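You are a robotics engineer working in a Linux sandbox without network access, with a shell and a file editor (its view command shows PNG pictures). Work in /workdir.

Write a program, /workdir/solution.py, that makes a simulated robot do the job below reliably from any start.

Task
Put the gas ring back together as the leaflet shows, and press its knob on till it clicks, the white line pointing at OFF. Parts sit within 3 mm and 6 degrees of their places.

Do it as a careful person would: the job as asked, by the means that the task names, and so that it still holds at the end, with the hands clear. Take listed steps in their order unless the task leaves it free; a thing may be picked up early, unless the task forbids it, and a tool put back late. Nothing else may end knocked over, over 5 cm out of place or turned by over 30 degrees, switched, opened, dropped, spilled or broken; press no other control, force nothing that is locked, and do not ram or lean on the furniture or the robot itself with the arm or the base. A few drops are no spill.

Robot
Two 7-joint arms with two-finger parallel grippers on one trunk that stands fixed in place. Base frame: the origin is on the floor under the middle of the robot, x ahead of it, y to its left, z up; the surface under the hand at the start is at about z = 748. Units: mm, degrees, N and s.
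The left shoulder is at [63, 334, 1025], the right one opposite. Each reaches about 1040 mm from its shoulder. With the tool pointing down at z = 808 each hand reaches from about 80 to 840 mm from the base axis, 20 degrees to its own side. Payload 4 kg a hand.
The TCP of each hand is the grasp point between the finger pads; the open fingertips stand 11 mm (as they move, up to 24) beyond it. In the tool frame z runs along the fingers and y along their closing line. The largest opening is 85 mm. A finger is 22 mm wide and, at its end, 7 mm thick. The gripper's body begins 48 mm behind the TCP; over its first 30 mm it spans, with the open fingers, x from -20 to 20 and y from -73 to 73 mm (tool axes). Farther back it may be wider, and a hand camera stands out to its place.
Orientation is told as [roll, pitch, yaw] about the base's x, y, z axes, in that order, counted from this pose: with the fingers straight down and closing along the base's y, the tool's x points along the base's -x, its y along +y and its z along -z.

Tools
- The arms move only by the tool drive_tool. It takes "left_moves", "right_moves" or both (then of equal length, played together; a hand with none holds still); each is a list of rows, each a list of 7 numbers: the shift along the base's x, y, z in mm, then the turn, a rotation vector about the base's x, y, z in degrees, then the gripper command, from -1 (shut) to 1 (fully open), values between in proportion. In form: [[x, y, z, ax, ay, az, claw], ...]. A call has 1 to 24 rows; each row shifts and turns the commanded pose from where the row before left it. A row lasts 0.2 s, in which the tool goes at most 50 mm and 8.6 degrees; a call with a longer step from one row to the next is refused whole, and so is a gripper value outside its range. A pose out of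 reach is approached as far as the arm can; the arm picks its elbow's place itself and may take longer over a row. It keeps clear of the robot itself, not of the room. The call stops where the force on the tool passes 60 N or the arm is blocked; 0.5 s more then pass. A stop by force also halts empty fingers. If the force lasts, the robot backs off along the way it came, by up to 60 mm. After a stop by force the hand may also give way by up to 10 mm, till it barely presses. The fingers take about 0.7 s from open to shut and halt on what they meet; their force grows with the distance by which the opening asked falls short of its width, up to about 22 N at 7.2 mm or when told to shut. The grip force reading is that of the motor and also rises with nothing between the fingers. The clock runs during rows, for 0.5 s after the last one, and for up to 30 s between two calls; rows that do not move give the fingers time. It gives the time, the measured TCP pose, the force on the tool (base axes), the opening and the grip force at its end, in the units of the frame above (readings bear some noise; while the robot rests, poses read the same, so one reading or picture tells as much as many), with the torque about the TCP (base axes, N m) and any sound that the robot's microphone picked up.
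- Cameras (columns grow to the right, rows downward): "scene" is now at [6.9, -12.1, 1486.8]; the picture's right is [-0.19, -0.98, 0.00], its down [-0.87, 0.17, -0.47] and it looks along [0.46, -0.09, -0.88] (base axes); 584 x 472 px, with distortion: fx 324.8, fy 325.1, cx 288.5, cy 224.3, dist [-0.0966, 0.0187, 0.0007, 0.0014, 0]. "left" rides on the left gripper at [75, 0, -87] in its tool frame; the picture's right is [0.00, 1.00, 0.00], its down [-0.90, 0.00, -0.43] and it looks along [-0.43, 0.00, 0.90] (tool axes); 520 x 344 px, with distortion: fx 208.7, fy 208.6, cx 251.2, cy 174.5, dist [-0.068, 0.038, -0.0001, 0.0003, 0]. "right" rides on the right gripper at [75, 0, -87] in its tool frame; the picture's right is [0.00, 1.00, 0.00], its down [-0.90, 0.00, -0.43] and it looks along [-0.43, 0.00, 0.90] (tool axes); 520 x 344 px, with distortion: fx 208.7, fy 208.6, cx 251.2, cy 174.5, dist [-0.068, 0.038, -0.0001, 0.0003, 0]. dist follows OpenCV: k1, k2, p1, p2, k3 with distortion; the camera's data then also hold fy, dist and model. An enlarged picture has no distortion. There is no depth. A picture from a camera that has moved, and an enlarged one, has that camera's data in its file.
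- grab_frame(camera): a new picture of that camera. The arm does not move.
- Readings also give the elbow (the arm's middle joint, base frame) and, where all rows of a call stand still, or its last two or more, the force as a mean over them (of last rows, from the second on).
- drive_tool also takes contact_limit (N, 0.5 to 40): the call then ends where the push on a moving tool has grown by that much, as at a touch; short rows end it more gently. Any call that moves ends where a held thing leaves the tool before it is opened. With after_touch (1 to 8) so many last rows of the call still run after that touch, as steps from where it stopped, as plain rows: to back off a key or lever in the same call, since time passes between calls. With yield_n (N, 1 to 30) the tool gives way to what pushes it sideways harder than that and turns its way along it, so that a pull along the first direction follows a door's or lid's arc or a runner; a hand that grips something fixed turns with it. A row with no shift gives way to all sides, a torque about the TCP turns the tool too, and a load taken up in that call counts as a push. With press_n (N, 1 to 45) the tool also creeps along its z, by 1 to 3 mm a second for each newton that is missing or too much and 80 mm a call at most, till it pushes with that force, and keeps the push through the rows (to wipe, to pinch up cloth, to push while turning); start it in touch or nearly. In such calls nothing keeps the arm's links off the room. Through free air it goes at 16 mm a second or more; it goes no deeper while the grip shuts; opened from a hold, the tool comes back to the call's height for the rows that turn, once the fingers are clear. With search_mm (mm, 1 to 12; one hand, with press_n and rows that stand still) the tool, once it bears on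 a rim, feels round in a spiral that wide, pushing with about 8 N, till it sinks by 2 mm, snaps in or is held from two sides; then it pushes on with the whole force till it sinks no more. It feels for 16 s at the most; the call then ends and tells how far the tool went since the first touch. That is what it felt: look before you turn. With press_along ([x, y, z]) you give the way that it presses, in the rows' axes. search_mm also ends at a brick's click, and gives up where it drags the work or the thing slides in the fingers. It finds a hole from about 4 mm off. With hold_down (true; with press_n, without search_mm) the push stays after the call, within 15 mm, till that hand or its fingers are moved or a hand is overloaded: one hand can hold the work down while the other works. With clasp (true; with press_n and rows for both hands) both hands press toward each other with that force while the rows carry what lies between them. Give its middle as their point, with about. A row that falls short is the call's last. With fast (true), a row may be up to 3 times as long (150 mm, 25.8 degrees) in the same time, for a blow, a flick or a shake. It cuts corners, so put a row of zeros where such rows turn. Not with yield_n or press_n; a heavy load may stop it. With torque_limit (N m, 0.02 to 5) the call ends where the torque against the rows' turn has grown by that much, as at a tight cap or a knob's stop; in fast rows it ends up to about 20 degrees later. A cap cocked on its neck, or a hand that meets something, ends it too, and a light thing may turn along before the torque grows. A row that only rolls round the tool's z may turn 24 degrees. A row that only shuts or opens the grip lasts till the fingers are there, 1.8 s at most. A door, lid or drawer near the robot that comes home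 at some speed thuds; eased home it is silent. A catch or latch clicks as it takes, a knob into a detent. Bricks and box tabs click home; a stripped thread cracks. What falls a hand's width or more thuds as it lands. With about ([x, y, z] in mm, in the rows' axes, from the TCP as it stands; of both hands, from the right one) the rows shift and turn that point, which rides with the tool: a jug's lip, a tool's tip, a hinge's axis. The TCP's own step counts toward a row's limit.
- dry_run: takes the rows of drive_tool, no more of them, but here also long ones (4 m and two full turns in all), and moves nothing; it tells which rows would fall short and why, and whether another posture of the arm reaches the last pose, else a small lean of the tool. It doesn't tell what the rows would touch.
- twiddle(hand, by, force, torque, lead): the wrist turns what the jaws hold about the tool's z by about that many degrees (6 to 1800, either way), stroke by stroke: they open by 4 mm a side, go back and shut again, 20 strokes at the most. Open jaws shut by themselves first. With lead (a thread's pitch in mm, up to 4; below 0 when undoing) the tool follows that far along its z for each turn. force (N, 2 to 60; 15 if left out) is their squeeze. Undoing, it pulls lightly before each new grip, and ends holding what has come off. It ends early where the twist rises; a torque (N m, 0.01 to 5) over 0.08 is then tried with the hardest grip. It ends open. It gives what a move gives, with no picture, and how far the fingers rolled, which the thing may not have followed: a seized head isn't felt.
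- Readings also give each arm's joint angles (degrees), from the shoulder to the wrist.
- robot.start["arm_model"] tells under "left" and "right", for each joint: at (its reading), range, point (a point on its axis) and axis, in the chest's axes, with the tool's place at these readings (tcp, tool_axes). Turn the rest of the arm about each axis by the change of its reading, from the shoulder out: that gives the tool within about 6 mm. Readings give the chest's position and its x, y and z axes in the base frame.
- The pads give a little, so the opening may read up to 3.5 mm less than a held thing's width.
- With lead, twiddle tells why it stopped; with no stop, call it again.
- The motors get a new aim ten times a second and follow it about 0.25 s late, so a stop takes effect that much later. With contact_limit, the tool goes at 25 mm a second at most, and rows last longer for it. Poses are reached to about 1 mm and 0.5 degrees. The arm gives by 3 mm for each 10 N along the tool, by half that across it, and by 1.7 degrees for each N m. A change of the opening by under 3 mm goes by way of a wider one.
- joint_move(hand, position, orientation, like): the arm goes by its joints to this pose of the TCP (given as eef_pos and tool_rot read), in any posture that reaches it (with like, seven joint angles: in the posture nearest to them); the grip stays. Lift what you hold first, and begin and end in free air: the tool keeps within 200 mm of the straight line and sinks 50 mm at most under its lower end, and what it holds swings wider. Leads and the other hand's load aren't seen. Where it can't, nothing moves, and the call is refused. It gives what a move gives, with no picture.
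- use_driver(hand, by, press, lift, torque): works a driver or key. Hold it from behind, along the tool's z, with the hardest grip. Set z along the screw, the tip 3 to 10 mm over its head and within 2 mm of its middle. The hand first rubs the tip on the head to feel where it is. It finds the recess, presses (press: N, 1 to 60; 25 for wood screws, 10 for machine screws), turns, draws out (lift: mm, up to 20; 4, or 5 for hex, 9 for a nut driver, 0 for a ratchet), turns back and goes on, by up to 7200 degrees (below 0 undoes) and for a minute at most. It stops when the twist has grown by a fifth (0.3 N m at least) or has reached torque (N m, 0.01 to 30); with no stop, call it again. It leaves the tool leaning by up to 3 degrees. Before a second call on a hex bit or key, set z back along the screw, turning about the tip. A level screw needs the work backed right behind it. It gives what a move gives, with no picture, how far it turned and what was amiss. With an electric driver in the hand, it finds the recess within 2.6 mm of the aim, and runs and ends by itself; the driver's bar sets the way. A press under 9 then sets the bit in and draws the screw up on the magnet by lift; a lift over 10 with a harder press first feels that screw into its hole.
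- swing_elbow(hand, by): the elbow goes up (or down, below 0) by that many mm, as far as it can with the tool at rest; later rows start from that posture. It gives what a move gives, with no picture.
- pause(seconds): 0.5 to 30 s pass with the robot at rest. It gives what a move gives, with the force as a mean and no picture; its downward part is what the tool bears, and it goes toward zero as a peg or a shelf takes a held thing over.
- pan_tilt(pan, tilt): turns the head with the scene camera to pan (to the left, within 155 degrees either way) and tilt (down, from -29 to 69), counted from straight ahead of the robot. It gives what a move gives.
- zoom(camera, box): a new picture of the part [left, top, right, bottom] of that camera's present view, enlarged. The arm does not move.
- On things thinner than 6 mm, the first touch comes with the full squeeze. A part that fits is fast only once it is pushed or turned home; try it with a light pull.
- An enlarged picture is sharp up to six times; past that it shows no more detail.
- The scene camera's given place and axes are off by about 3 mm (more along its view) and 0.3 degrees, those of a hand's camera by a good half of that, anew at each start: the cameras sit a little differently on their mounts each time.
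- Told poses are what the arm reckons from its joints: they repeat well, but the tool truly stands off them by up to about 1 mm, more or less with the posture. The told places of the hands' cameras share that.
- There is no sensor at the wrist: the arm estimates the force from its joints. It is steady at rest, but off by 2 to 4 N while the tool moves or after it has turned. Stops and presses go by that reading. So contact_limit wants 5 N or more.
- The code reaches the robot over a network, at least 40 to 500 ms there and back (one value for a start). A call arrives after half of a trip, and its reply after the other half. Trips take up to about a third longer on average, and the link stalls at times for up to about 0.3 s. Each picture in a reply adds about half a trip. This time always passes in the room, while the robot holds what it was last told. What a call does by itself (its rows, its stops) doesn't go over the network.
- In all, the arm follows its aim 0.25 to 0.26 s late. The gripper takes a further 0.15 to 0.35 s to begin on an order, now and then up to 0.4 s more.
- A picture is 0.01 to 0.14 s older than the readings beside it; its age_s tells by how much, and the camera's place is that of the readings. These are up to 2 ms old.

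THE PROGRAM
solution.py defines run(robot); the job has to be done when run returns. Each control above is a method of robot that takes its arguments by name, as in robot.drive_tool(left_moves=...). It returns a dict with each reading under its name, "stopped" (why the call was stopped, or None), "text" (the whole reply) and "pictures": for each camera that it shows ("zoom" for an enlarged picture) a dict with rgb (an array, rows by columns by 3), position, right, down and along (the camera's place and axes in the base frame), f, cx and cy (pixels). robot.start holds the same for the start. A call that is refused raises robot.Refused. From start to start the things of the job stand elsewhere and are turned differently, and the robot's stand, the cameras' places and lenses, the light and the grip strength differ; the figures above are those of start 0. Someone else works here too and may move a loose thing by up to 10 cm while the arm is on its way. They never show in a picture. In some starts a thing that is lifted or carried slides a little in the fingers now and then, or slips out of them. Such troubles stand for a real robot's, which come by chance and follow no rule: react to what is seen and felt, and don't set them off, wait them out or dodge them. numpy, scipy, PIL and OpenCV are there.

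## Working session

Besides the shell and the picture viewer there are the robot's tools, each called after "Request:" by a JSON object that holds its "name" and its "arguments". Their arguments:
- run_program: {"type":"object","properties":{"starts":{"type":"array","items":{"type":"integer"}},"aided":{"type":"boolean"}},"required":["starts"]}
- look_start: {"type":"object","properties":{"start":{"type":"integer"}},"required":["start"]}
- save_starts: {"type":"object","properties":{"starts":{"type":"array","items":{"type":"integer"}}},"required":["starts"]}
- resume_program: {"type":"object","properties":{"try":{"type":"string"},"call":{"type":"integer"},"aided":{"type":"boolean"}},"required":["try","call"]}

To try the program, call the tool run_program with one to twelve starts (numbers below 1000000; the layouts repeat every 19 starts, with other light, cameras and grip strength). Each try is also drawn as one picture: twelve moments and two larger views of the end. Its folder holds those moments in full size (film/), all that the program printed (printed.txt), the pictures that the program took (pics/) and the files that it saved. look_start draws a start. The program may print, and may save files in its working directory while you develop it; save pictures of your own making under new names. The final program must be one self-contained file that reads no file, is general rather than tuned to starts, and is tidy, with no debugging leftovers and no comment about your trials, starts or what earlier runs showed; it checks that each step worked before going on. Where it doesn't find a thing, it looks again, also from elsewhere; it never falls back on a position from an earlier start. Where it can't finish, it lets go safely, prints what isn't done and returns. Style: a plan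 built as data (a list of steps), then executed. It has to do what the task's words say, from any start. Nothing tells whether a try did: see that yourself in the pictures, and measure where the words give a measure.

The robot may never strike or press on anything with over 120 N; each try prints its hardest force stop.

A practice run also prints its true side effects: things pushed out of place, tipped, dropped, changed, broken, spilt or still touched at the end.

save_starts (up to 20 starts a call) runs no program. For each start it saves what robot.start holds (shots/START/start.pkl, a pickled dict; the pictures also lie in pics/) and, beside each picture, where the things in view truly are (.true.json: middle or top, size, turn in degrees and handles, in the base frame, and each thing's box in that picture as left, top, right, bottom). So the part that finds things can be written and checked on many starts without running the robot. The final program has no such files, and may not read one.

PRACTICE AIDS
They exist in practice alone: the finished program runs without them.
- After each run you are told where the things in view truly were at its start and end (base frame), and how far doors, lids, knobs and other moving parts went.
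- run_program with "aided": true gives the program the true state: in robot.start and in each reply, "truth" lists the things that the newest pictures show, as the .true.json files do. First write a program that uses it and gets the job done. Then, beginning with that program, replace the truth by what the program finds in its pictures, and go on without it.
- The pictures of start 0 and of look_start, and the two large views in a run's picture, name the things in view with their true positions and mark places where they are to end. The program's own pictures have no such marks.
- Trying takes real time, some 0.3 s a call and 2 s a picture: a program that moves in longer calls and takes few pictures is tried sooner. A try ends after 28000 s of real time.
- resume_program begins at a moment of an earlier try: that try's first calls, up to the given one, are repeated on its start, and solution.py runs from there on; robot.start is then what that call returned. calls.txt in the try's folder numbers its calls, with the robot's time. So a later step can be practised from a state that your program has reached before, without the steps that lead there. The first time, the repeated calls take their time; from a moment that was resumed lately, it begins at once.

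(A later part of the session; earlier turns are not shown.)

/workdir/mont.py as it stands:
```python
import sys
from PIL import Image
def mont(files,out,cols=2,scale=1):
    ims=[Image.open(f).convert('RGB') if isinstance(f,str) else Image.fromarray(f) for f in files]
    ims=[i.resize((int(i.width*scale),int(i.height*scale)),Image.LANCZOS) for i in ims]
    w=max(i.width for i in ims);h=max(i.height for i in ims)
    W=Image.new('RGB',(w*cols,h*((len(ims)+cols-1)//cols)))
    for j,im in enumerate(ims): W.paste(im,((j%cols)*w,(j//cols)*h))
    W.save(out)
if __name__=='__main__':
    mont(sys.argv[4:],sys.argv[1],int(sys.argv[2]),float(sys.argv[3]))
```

View /workdir/pics/a.png

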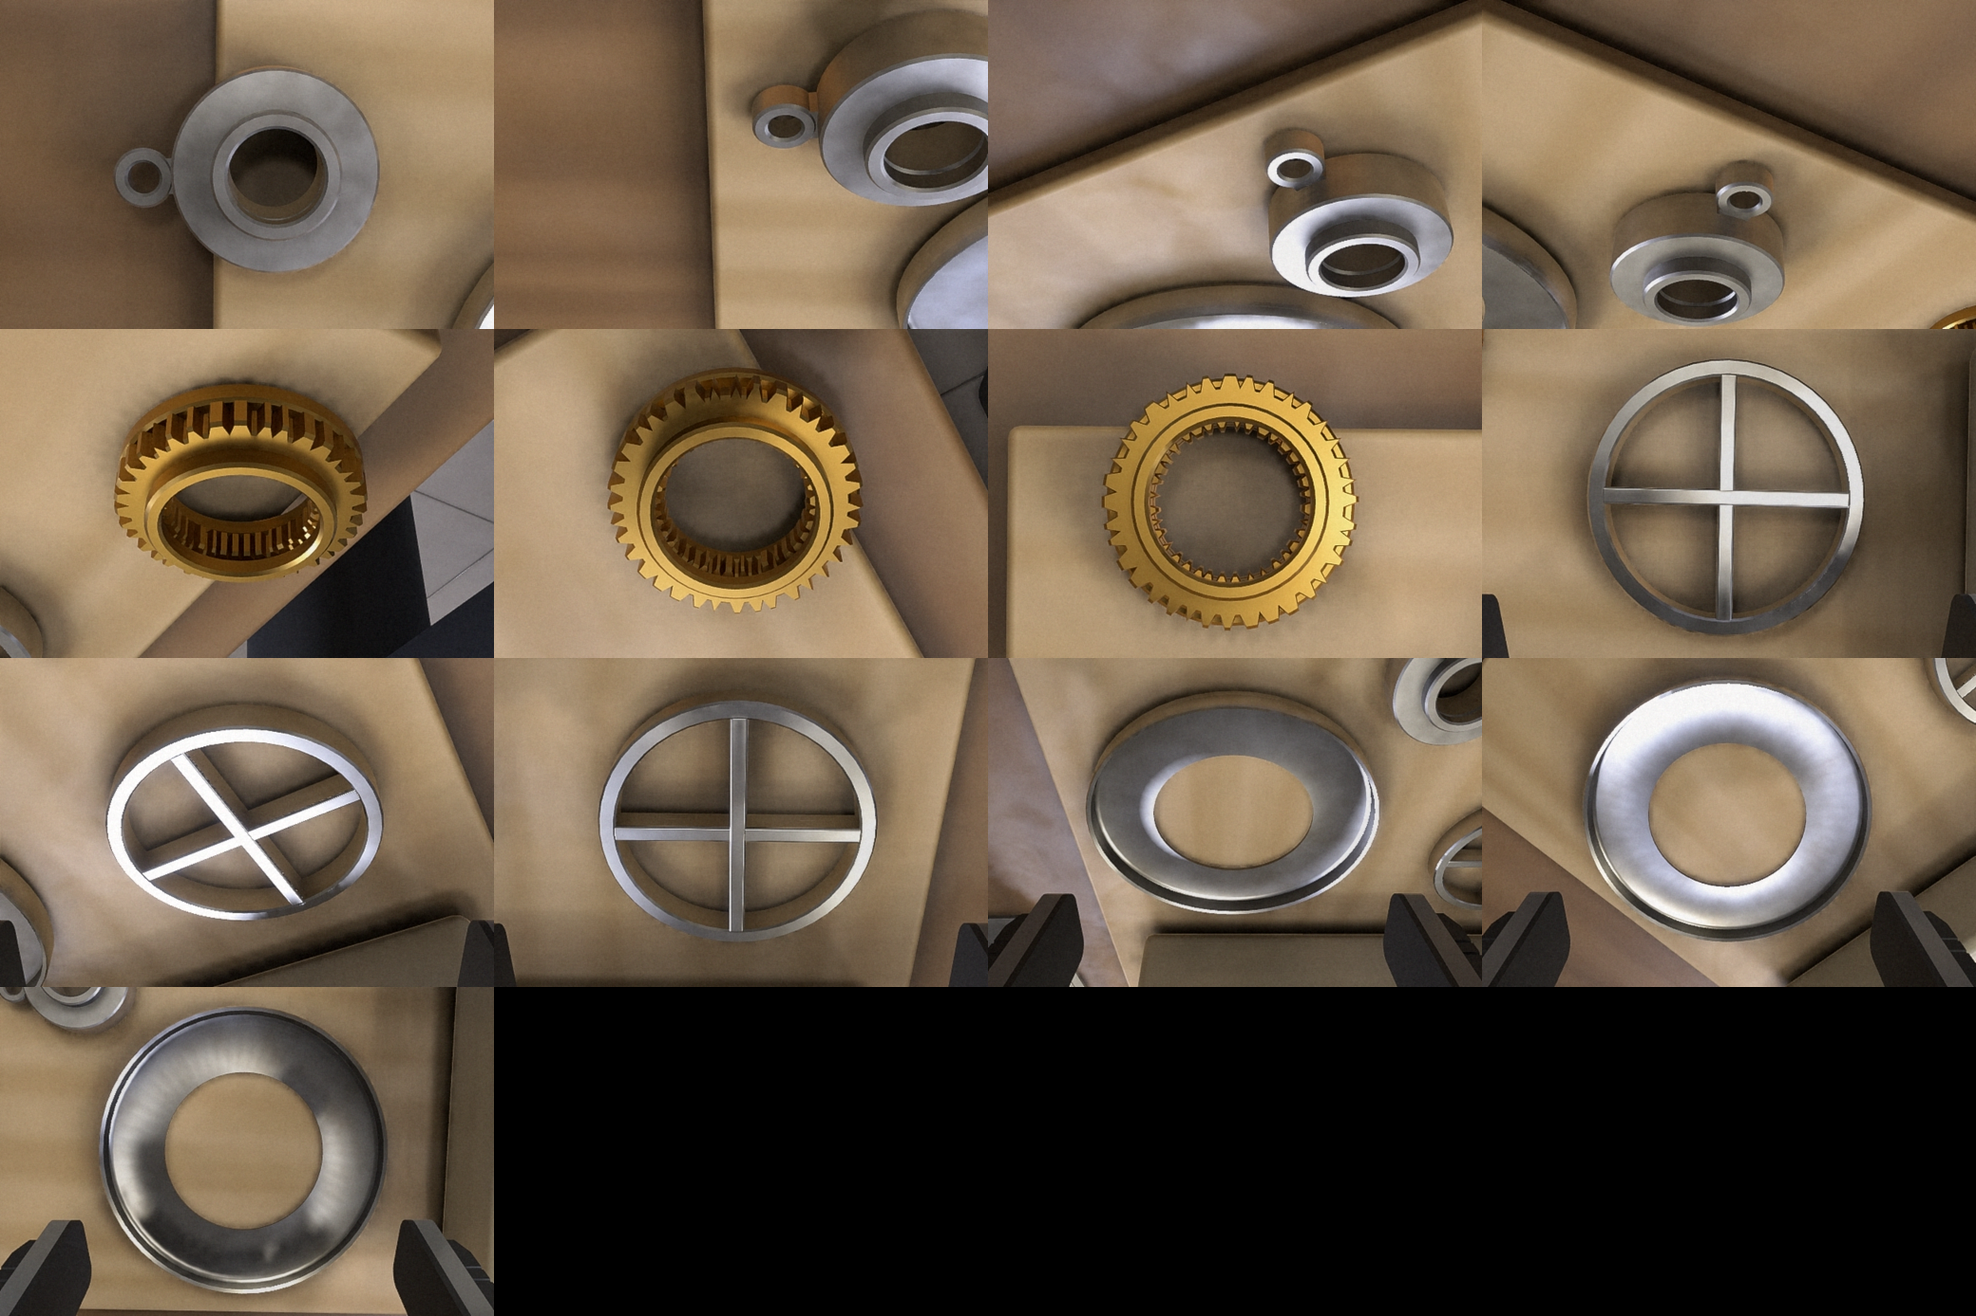

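View /workdir/pics/b.png

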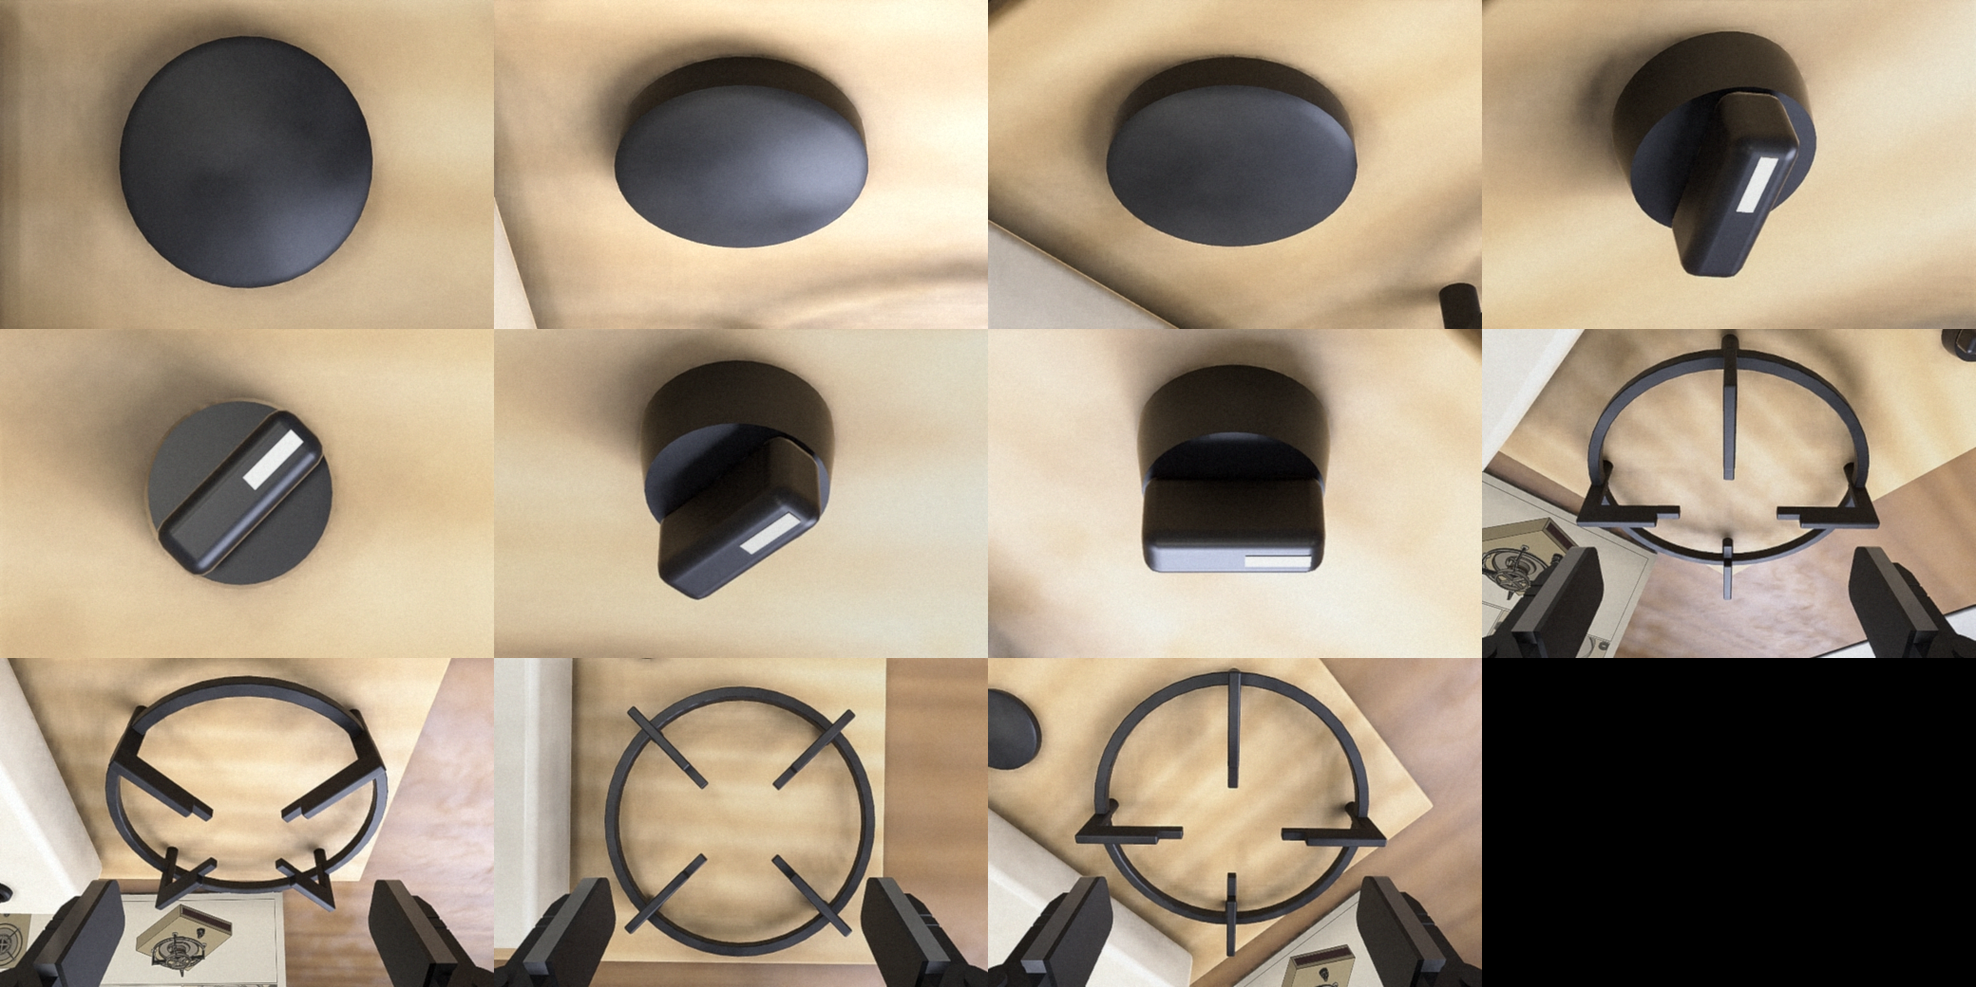

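View /workdir/pics/c.png

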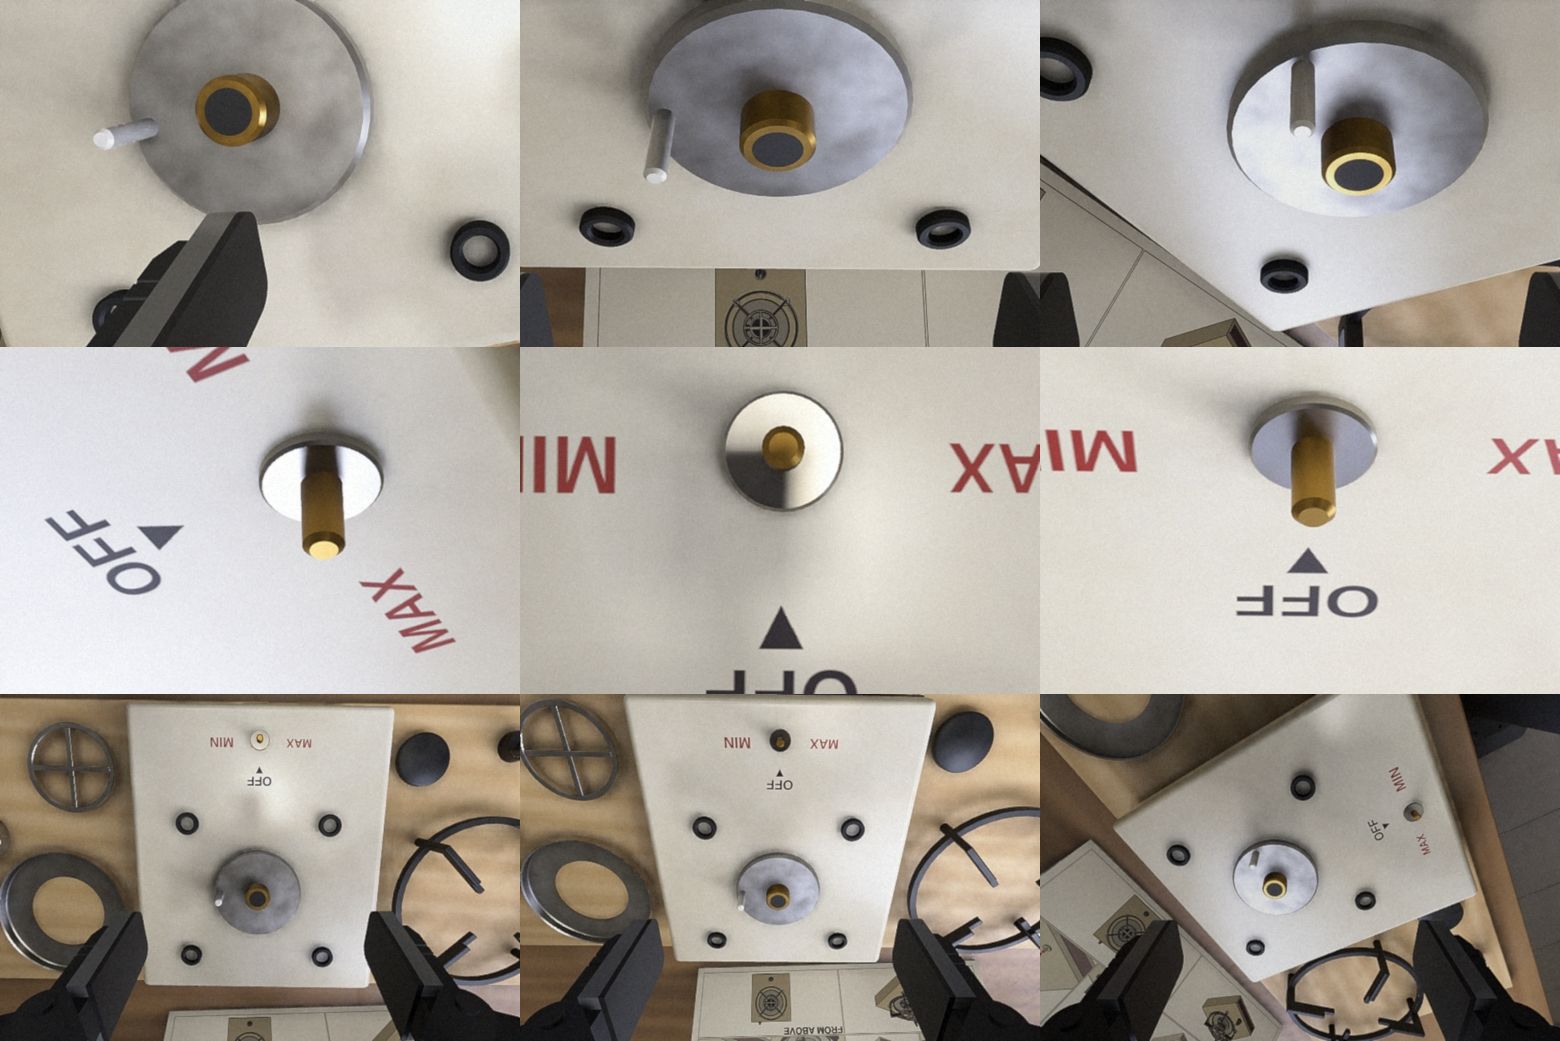

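```bash
mkdir -p /workdir/dev && cd /workdir/dev && cat > meas.py <<'E'
"""offline: parametric edge models + bundle fit to measure dimensions"""
import numpy as np, cv2, pickle, sys
from scipy.spatial.transform import Rotation as Rot
from scipy.optimize import least_squares
sys.path.insert(0,'/workdir')
from mont import mont
def rz(d): return Rot.from_euler('z',d,degrees=True).as_matrix()
class M:
    def __init__(s): s.P=[];s.T=[];s.tubes=[];s.boxes=[];s.sil=[]
    def circ(s,r,z,x=0,y=0,n=60):
        a=np.arange(n)*2*np.pi/n
        s.P.append(np.c_[x+r*np.cos(a),y+r*np.sin(a),z+0*a]); s.T.append(np.c_[-np.sin(a),np.cos(a),0*a])
    def seg(s,a,b,n=8,R=np.eye(3)):
        a=R@np.array(a,float);b=R@np.array(b,float);t=(np.arange(n)+.5)/n
        s.P.append(a+t[:,None]*(b-a)); s.T.append(np.tile((b-a)/np.linalg.norm(b-a),(n,1)))
    def tube(s,r0,r1,z0,z1,x=0,y=0,e=.5): s.tubes.append((x,y,r0+e if r0 else -1,r1-e,z0+e,z1-e))
    def box(s,lo,hi,yaw=0,e=.4): s.boxes.append((np.array(lo)+e,np.array(hi)-e,rz(yaw)))
    def side(s,r,z0,z1,x=0,y=0,n=6,r1=None): s.sil.append((x,y,r,z0,z1,n,r if r1 is None else r1))
    def pts(s,C):
        P=list(s.P);T=list(s.T)
        for x,y,r,z0,z1,n,r1 in s.sil:
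            d=C[:2]-[x,y];D=np.linalg.norm(d);a0=np.arctan2(d[1],d[0]);k=(r1-r)/(z1-z0)
            b=np.arccos(np.clip((r+k*(C[2]-z0))/D,-1,1))
            t=(np.arange(n)+.5)/n
            for a in(a0+b,a0-b):
                rr=r+t*(r1-r); P.append(np.c_[x+rr*np.cos(a),y+rr*np.sin(a),z0+t*(z1-z0)]);T.append(np.tile([k*np.cos(a),k*np.sin(a),1],(n,1)))
        return np.vstack(P),np.vstack(T)
    def vis(s,P,C):
        D=C-P;ok=np.ones(len(P),bool);D=np.where(abs(D)<1e-9,1e-9,D)
        for x,y,r0,r1,z0,z1 in s.tubes:
            ta=(z0-P[:,2])/D[:,2];tb=(z1-P[:,2])/D[:,2];t0=np.maximum(np.minimum(ta,tb),0);t1=np.minimum(np.maximum(ta,tb),1)
            q=P[:,:2]-[x,y];d=D[:,:2];tm=np.clip(-(q*d).sum(1)/(d*d).sum(1),t0,t1);r=lambda t:np.linalg.norm(q+t[:,None]*d,axis=1)
            ok&=~((t0<t1)&(r(tm)<r1)&(np.maximum(r(t0),r(t1))>r0))
        for lo,hi,R in s.boxes:
            p=P@R;d=D@R;d=np.where(abs(d)<1e-9,1e-9,d);a=(lo-p)/d;b=(hi-p)/d
            ok&=~(np.maximum(np.minimum(a,b).max(1),0)<np.minimum(np.maximum(a,b).min(1),1))
        return ok
def cam(z,dx=np.zeros(6)):
    Mx=np.array([z['right'],z['down'],z['along']]);u,_,v=np.linalg.svd(Mx);Mx=u@v
    return z['position']+dx[:3]@Mx, Rot.from_rotvec(np.radians(dx[3:])).as_matrix()@Mx
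def proj(z,C,Mx,P):
    q=(P-C)@Mx.T; return q[:,:2]/q[:,2:]*z['f']+[z['cx'],z['cy']]
def poseR(p): return Rot.from_euler('xyz',p[3:6],degrees=True).as_matrix()
def feat(z):
    if 'L' not in z: z['L']=cv2.GaussianBlur(np.log(z['rgb'].astype(np.float32)+25),(0,0),0.8)
    return z['L']
def match(z,uv,n,sig):
    K=int(3*sig+3);d=np.arange(-K,K+.1,.5);t=np.c_[-n[:,1],n[:,0]];S=0
    for o in(-1.5,0,1.5):
        g=(uv[:,None]+d[None,:,None]*n[:,None]+o*t[:,None]).astype(np.float32)
        S=S+cv2.remap(feat(z),g[...,0],g[...,1],cv2.INTER_LINEAR,borderMode=cv2.BORDER_REPLICATE)/3
    E=np.linalg.norm(S[:,2:]-S[:,:-2],axis=2);d=d[2:-2]
    a,b,c=E[:,:-2],E[:,1:-1],E[:,2:];pk=(b>a)&(b>=c);dd=d+.25*(a-c)/np.minimum(a-2*b+c,-1e-9)*pk
    w=pk*b**2/(b**2+.08**2)*np.exp(-dd**2/2/sig**2);W=w.sum(1)
    return (w*dd).sum(1)/(W+1e-9),W/(W+.3)
def fit(views,build,dims,free,poses,pidx,sigs=(6,4,3,2,1.5,1.2,1,1),camsd=1.5,viewsd=.5,tilt=.01,mask=None):
    names=list(free);nv=len(views);npz=len(poses)
    x0=np.r_[[dims[k] for k in names],np.ravel(poses),np.zeros(6),np.zeros(6*nv)];x=x0.copy();k=len(names)
    def un(x): return {**dims,**dict(zip(names,x[:k]))},x[k:k+6*npz].reshape(-1,6),x[k+6*npz:k+6*npz+6],x[k+6*npz+6:].reshape(-1,6)
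    def geo(x,full=False):
        d,ps,dc,dv=un(x);m=build(d);out=[]
        for i,z in enumerate(views):
            C,Mx=cam(z,dc+dv[i]);p=ps[pidx[i]];R=poseR(p);Cl=(C-p[:3])@R;P,T=m.pts(Cl);uv=proj(z,C,Mx,P@R.T+p[:3])
            if full:
                t=proj(z,C,Mx,(P+.1*T)@R.T+p[:3])-uv;t/=np.linalg.norm(t,axis=1)[:,None]+1e-12
                h,w=z['rgb'].shape[:2];v=m.vis(P,Cl)&(uv>4).all(1)&(uv<[w-4,h-4]).all(1)
                out.append((uv,np.c_[-t[:,1],t[:,0]],v))
            else: out.append(uv)
        return out
    sd=np.r_[np.ones(k)*3,np.tile([9,9,9,tilt,tilt,9],npz),[camsd]*3,[.17]*3,np.tile([viewsd]*3+[.06]*3,nv)]
    for sig in sigs:
        G=geo(x,True);obs=[]
        for z,(uv,n,v) in zip(views,G):
            d,w=match(z,uv[v],n[v],sig);obs.append((v,uv[v]+d[:,None]*n[v],n[v],np.sqrt(w)/max(sig,1)))
        def res(x): return np.concatenate([((uv[v]-q)*n).sum(1)*w for uv,(v,q,n,w) in zip(geo(x),obs)]+[(x-x0)/sd*1.5])
        r=res(x);J=np.array([(res(x+1e-3*e)-r)/1e-3 for e in np.eye(len(x))]).T
        x=x-np.linalg.lstsq(J,r,rcond=None)[0]*1.2
    d,ps,dc,dv=un(x);np.set_printoptions(precision=2,suppress=True,linewidth=150)
    print({n:round(float(d[n]),2) for n in names});print('pose',ps,'cam',dc,'dv',np.abs(dv).max(0),'conf',[round(float((o[3]**2).mean()),2) for o in obs])
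    ims=[]
    for z,(uv,n,v) in zip(views,geo(x,True)):
        im=cv2.resize(z['rgb'],None,fx=2,fy=2,interpolation=cv2.INTER_CUBIC)
        for p in uv[v]: cv2.circle(im,tuple(np.round((p*2+.5)*16).astype(int)),20,(0,255,0),-1,cv2.LINE_AA,4)
        ims.append(im)
    return d,ps,ims
def tri(views,pix):
    A=[];b=[]
    for z,p in zip(views,pix):
        C,Mx=cam(z);d=np.r_[(np.array(p)-[z['cx'],z['cy']])/z['f'],1]@Mx;d/=np.linalg.norm(d);Q=np.eye(3)-np.outer(d,d);A.append(Q);b.append(Q@C)
    A=np.vstack(A);b=np.concatenate(b);P=np.linalg.lstsq(A,b,rcond=None)[0];return P.round(1),np.abs(A@P-b).max().round(1)
L=pickle.load(open('/workdir/runs/004_start1/log.pkl','rb'))
E
cat > m1.py <<'E'
from meas import *
o=lambda j,p:(p[0]-520*(j%3),p[1]-347*(j//3))
def t(*a): return tri([L[24+j] for j,_ in a],[o(j,p) for j,p in a])
print('jet top',t((0,(229,111)),(1,(778,150)),(2,(1358,176))))
print('ign top',t((0,(102,140)),(1,(656,177)),(2,(1302,131))))
print('shaft top',t((3,(324,550)),(4,(783,446)),(5,(1314,517))))
print('washer',t((3,(321,484)),(4,(783,452)),(5,(1314,448))))
print('tri tip',t((3,(183,526)),(4,(781,606)),(5,(1308,548))))
print('tri a',t((3,(139,527)),(4,(759,649)),(5,(1287,573))))
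print('g FR',t((6,(187,823)),(7,(704,828)),(8,(1302,787))))
print('g FL',t((6,(330,826)),(7,(852,829)),(8,(1365,900))))
print('g BR',t((6,(191,955)),(7,(716,940)),(8,(1178,855))))
print('g BL',t((6,(322,957)),(7,(837,941)),(8,(1255,947))))
print('cor BR',t((6,(146,984)),(7,(675,962)),(8,(1113,829))))
print('cor FL',t((6,(394,708)),(7,(936,701)),(8,(1476,893))))
q=lambda j,p:(p[0]/.95-520*(j%4),p[1]/.95-347*(j//4))
def t(*a): return tri([L[13+j] for j,_ in a],[q(j,p) for j,p in a])
print('arm tip',t((9,(703,785)),(10,(1182,833)),(8,(210,815))))
print('arm out',t((9,(632,710)),(10,(1076,840)),(8,(112,762))))
print('line',t((3,(1744,212)),(4,(249,483)),(5,(745,549))),t((3,(1769,158)),(4,(297,436)),(5,(795,517))))
E
python3 m1.py
```

```text
jet top (array([ 527.5, -102.4,  842.1]), np.float64(1.3))
ign top (array([ 526.9, -139.1,  853.6]), np.float64(0.9))
shaft top (array([ 380.7, -100. ,  834. ]), np.float64(0.6))
washer (array([380.8, -99.9, 821.3]), np.float64(0.7))
tri tip (array([ 404. , -100.6,  820.4]), np.float64(0.6))
tri a (array([ 410.2, -103.8,  820.4]), np.float64(0.4))
g FR (array([ 457.2, -171.9,  822.4]), np.float64(1.6))
g FL (array([460.2, -31.6, 819.9]), np.float64(1.2))
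g BR (array([ 596.3, -174.5,  823.1]), np.float64(1.1))
g BL (array([600.1, -34.6, 820.9]), np.float64(0.9))
cor BR (array([ 630.4, -226.1,  823.5]), np.float64(1.3))
cor FL (array([351.9,  25.2, 813.4]), np.float64(2.1))
arm tip (array([527.7, 132.6, 807.7]), np.float64(1.2))
arm out (array([478.7,  85.7, 819.2]), np.float64(0.4))
line (array([375.1, 184.8, 786.5]), np.float64(0.6)) (array([367.6, 192.5, 786.5]), np.float64(0.6))
```

```bash
cd /workdir/dev && cat > m2.py <<'E'
from meas import *
def body(d):
    m=M()
    for sx in(-1,1):
        for sy in(-1,1):
            x,y=sx*d['g'],sy*d['g']
            m.circ(d['go'],0,x,y,24);m.circ(d['go'],d['gh'],x,y,24);m.circ(d['gi'],d['gh']+.6,x,y,16);m.circ(d['gi'],0,x,y,16);m.tube(d['gi'],d['go'],0,d['gh'],x,y,.3)
    m.circ(d['pr'],0);m.circ(d['pr'],d['ph']);m.tube(0,d['pr'],0,d['ph'])
    m.circ(d['jr'],d['ph']+.8,n=30);m.circ(d['jr'],d['jh1'],n=30);m.circ(d['jr2'],d['jh'],n=30);m.circ(d['jr3'],d['jh'],n=30);m.tube(0,d['jr'],0,d['jh1']+.5);m.side(d['jr'],8,d['jh1'])
    m.side(d['ir'],8,d['ih']-2,0,-d['iy'],n=12);m.circ(d['ir2'],d['ih'],0,-d['iy'],12);m.tube(0,d['ir'],0,d['ih']-1,0,-d['iy'],.2)
    s=-d['sx'];m.circ(d['wr'],0,s,0,30);m.circ(d['wr'],d['wh'],s,0,30);m.tube(0,d['wr'],0,d['wh'],s,0,.2);m.side(d['sr'],3,d['sh']-1.5,s,0,10);m.circ(d['sr2'],d['sh'],s,0,16);m.tube(0,d['sr'],0,d['sh']-1,s,0,.2)
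    m.seg([-d['t0'],0,0],[-d['t1'],d['tw'],0]);m.seg([-d['t0'],0,0],[-d['t1'],-d['tw'],0]);m.seg([-d['t1'],d['tw'],0],[-d['t1'],-d['tw'],0])
    for y in(-1,1): m.seg([-165,y*d['W'],-3],[95,y*d['W'],-3],20)
    m.seg([d['B'],-115,-3],[d['B'],115,-3],20);m.seg([-d['F'],-115,-3],[-d['F'],115,-3],20)
    return m
d=dict(g=70,go=11,gi=6,gh=4,pr=42,ph=5.5,jr=12,jh1=21,jh=23,jr2=10.5,jr3=8,ir=3,ih=35,ir2=2,iy=37,sx=147,wr=10,wh=1.5,sr=3.2,sh=15,sr2=2.2,t0=124,t1=117.5,tw=3.3,W=124,B=105,F=179)
d,ps,ims=fit(L[24:33],body,d,d.keys(),[[528,-103,820,0,0,-1.2]],[0]*9,sigs=(5,4,3,2,2,1.5,1.2,1,1,1))
mont([ims[i] for i in(1,2,3,7)],'../pics/a.png',2,.85)
E
time python3 m2.py
```

```text
{'g': 69.45, 'go': 10.79, 'gi': 6.34, 'gh': 3.52, 'pr': 41.67, 'ph': 7.39, 'jr': 11.99, 'jh1': 20.02, 'jh': 21.76, 'jr2': 10.72, 'jr3': 7.83, 'ir': 3.39, 'ih': 32.3, 'ir2': 3.32, 'iy': 36.35, 'sx': 147.3, 'wr': 8.98, 'wh': 1.37, 'sr': 2.93, 'sh': 13.93, 'sr2': 2.03, 't0': 124.03, 't1': 117.79, 'tw': 3.19, 'W': 123.89, 'B': 108.57, 'F': 177.98}
pose [[ 527.81 -100.87  819.9    -0.     -0.     -0.9 ]] cam [ 0.82  0.74  1.63 -0.08 -0.24  0.04] dv [0.34 0.39 0.67 0.04 0.04 0.05] conf [0.55, 0.67, 0.62, 0.69, 0.69, 0.68, 0.7, 0.69, 0.69]
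real	0m5.345s
user	0m6.556s
sys	0m0.159s
```

View /workdir/pics/a.png

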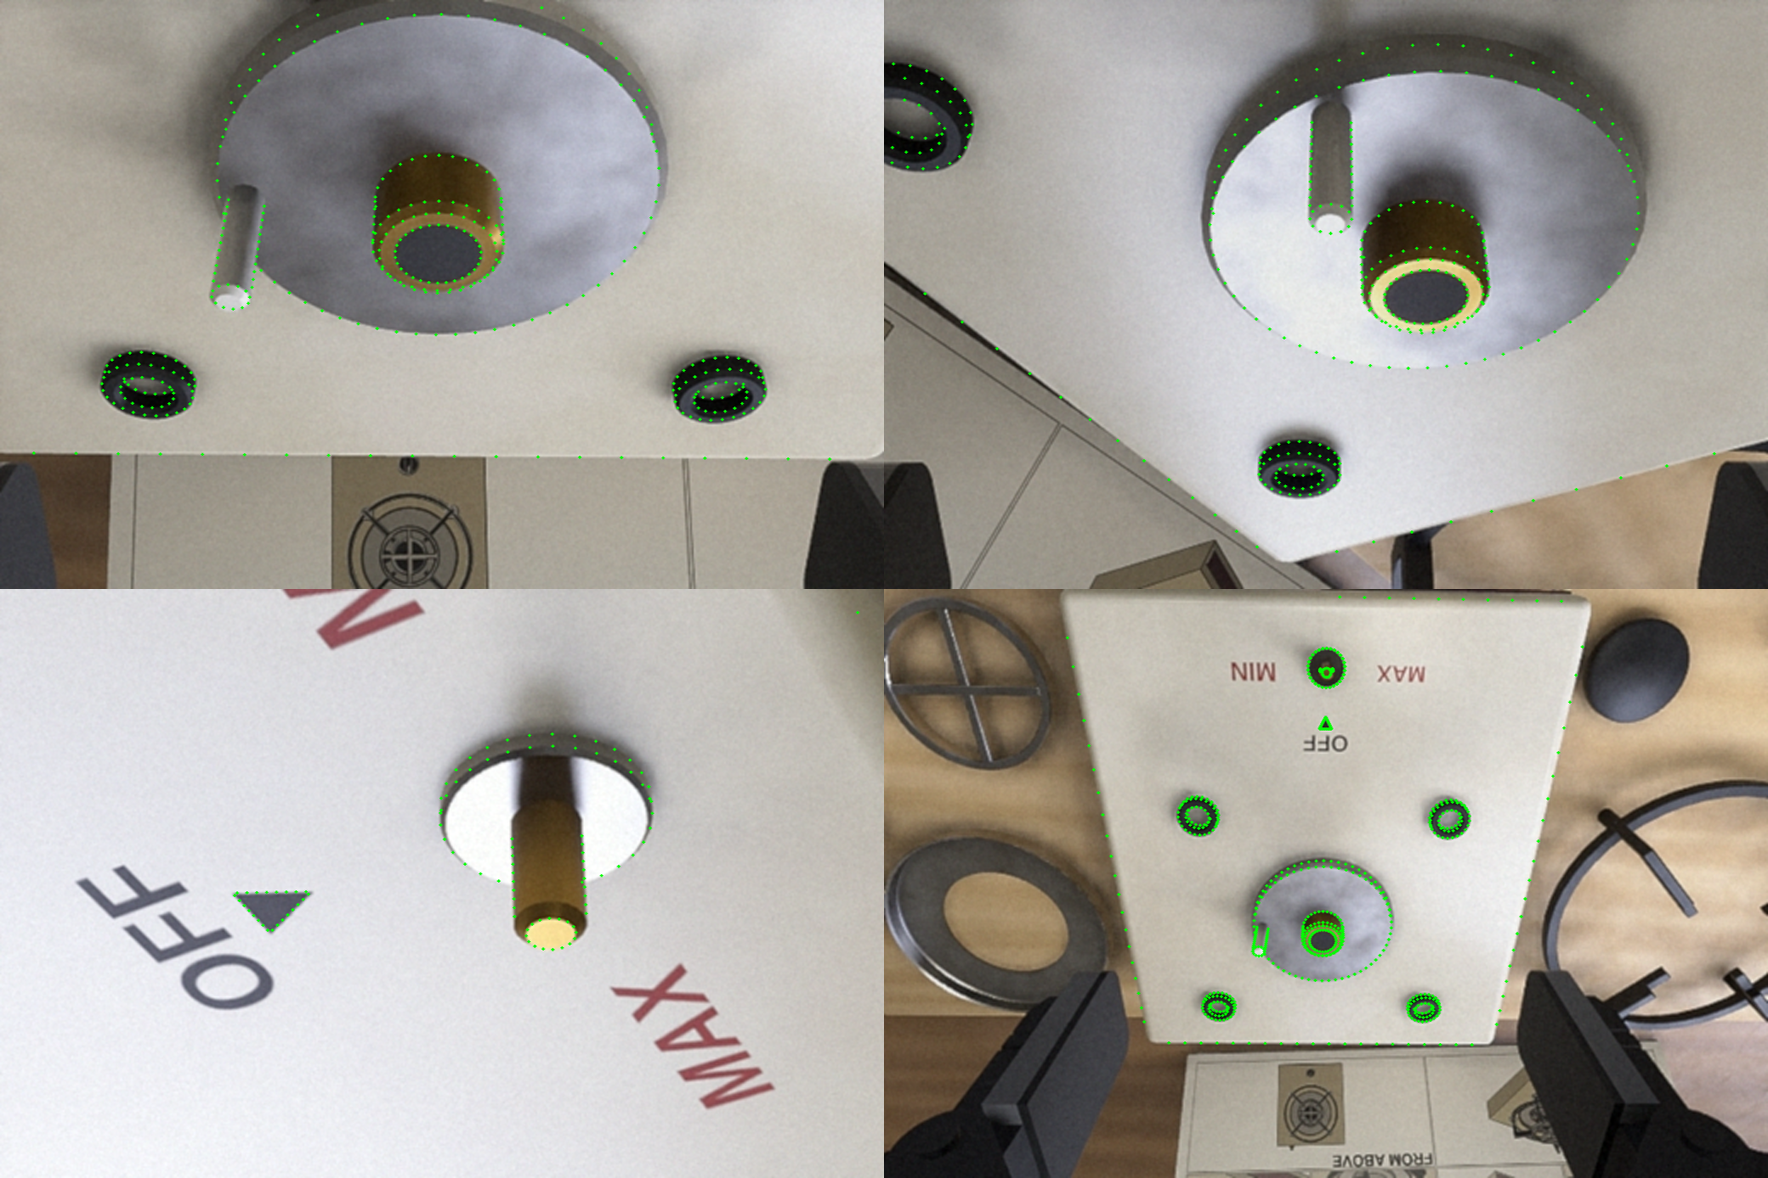

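```bash
cd /workdir/dev && cat > m3.py <<'E'
from meas import *
def head(d):
    m=M();m.circ(d['r'],.6);m.circ(d['r'],d['h1']-.8);m.circ(d['r']-.8,d['h1']);m.side(d['r'],1,d['h1']-1);m.tube(d['ri'],d['r'],0,d['h1'])
    m.circ(d['r2'],d['h1']);m.circ(d['r2'],d['h']-d['c']);m.circ(d['r2']-d['c'],d['h']);m.circ(d['ri'],d['h']);m.tube(d['ri'],d['r2'],0,d['h'],e=.6)
    x=d['lx'];m.circ(d['lr'],.5,x,0,24);m.circ(d['lr'],d['lh']-.8,x,0,24);m.circ(d['lr']-.8,d['lh'],x,0,24);m.circ(d['li'],d['lh'],x,0,24);m.tube(d['li'],d['lr'],0,d['lh'],x,0);m.side(d['lr'],1,d['lh']-1,x,0,3)
    return m
d=dict(r=27,h1=16,ri=13,r2=16.5,h=22,c=1,lx=37,lr=8,lh=8,li=4.5)
from math import cos,sin,radians
d,ps,i1=fit(L[0:4],head,d,d.keys(),[[494.3,-464.5,760,0,0,-85],[477,-423.5,760,0,0,-84]],[0,1,1,1],sigs=(8,6,5,4,3,2,2,1.5,1.2,1,1,1))
def crown(d):
    m=M();m.circ(d['r'],.5);m.circ(d['r'],d['h0']);m.circ(d['rt'],d['h1']);m.tube(d['ri'],d['r'],0,d['h1'])
    m.circ(d['r2'],d['h1']);m.circ(d['r2'],d['h']-d['c']);m.circ(d['r2']-d['c'],d['h']);m.circ(d['ri2'],d['h']);m.circ(d['ri'],0.3);m.tube(d['ri2'],d['r2'],0,d['h'],e=.6)
    return m
d=dict(r=28,rt=29,h0=3,h1=12,ri=17,ri2=18,r2=21,h=17,c=.8)
d,ps,i2=fit(L[4:7],crown,d,d.keys(),[[342,-425,760,0,0,0]],[0]*3,sigs=(8,6,5,4,3,2,2,1.5,1.2,1,1,1))
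def trivet(d):
    m=M();h=d['h'];m.circ(d['r'],.5);m.circ(d['r'],h-.7);m.circ(d['r']-.7,h);m.circ(d['ri'],h);m.circ(d['ri'],0);m.tube(d['ri'],d['r'],0,h)
    w=d['w']
    for k in range(4):
        m.box([0,-w,0],[43,w,h],90*k)
        for y in(-w,w):
            m.seg([4,y,h],[41,y,h],10,rz(90*k));m.seg([4,y,d['b']],[41,y,d['b']],10,rz(90*k))
    return m
d=dict(r=48,ri=42,h=12,w=2.5,b=0)
d,ps,i3=fit(L[7:10],trivet,d,d.keys(),[[401,-308,760,0,0,-1]],[0]*3,sigs=(8,6,5,4,3,2,2,1.5,1.2,1,1,1))
def dish(d):
    m=M();h=d['h'];m.circ(d['rb'],.3);m.circ(d['r'],h);m.circ(d['r2'],h);m.circ(d['r3'],d['f2']);m.circ(d['ri'],d['f']);m.tube(d['r2'],d['r']-1,0,h,e=.2);m.tube(d['ri'],d['r']-2,0,1.5,e=.2)
    return m
d=dict(r=78,rb=77,r2=75.5,r3=75,ri=45,h=13.5,f=2,f2=2)
d,ps,i4=fit(L[10:13],dish,d,d.keys(),[[571,-337,760,0,0,-1]],[0]*3,sigs=(6,5,4,3,2,2,1.5,1.2,1,1,1))
c=lambda im:im[:, 170:870]
mont([i1[0][:,170:870],i1[3][:,170:870],c(i2[0]),c(i3[1]),c(i4[0]),c(i4[1])],'../pics/a.png',3,.9)
E
time python3 m3.py
```

```text
{'r': 28.19, 'h1': 17.67, 'ri': 12.74, 'r2': 16.21, 'h': 22.72, 'c': 0.93, 'lx': 36.23, 'lr': 7.41, 'lh': 8.11, 'li': 5.04}
pose [[ 495.56 -463.91  760.3     0.     -0.    -86.4 ]
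 [ 478.34 -423.35  760.22    0.     -0.    -84.59]] cam [ 1.36 -0.2  -0.17 -0.08 -0.08 -0.01] dv [0.16 0.1  0.07 0.01 0.01 0.02] conf [0.45, 0.51, 0.55, 0.53]
{'r': 26.75, 'rt': 27.39, 'h0': 3.95, 'h1': 11.37, 'ri': 18.49, 'ri2': 17.89, 'r2': 20.15, 'h': 17.24, 'c': 0.01}
pose [[ 343.16 -425.37  761.73   -0.      0.      0.  ]] cam [ 0.28  0.25 -0.07  0.1   0.04  0.04] dv [0.05 0.19 0.25 0.02 0.   0.  ] conf [0.46, 0.46, 0.48]
{'r': 48.25, 'ri': 42.92, 'h': 13.94, 'w': 2.43, 'b': 2.89}
pose [[ 401.88 -307.44  759.11    0.     -0.     -0.96]] cam [ 1.35 -0.11 -0.06 -0.17 -0.08 -0.02] dv [0.1  0.15 0.14 0.02 0.01 0.01] conf [0.69, 0.7, 0.7]
{'r': 75.94, 'rb': 77.12, 'r2': 75.94, 'r3': 77.16, 'ri': 44.58, 'h': 12.42, 'f': 2.85, 'f2': 0.45}
pose [[ 571.79 -337.25  761.35    0.     -0.     -1.  ]] cam [ 1.15  0.24  0.06 -0.18 -0.08 -0.02] dv [0.18 0.2  0.12 0.02 0.01 0.  ] conf [0.68, 0.69, 0.75]
real	0m3.955s
user	0m6.044s
sys	0m0.116s
```

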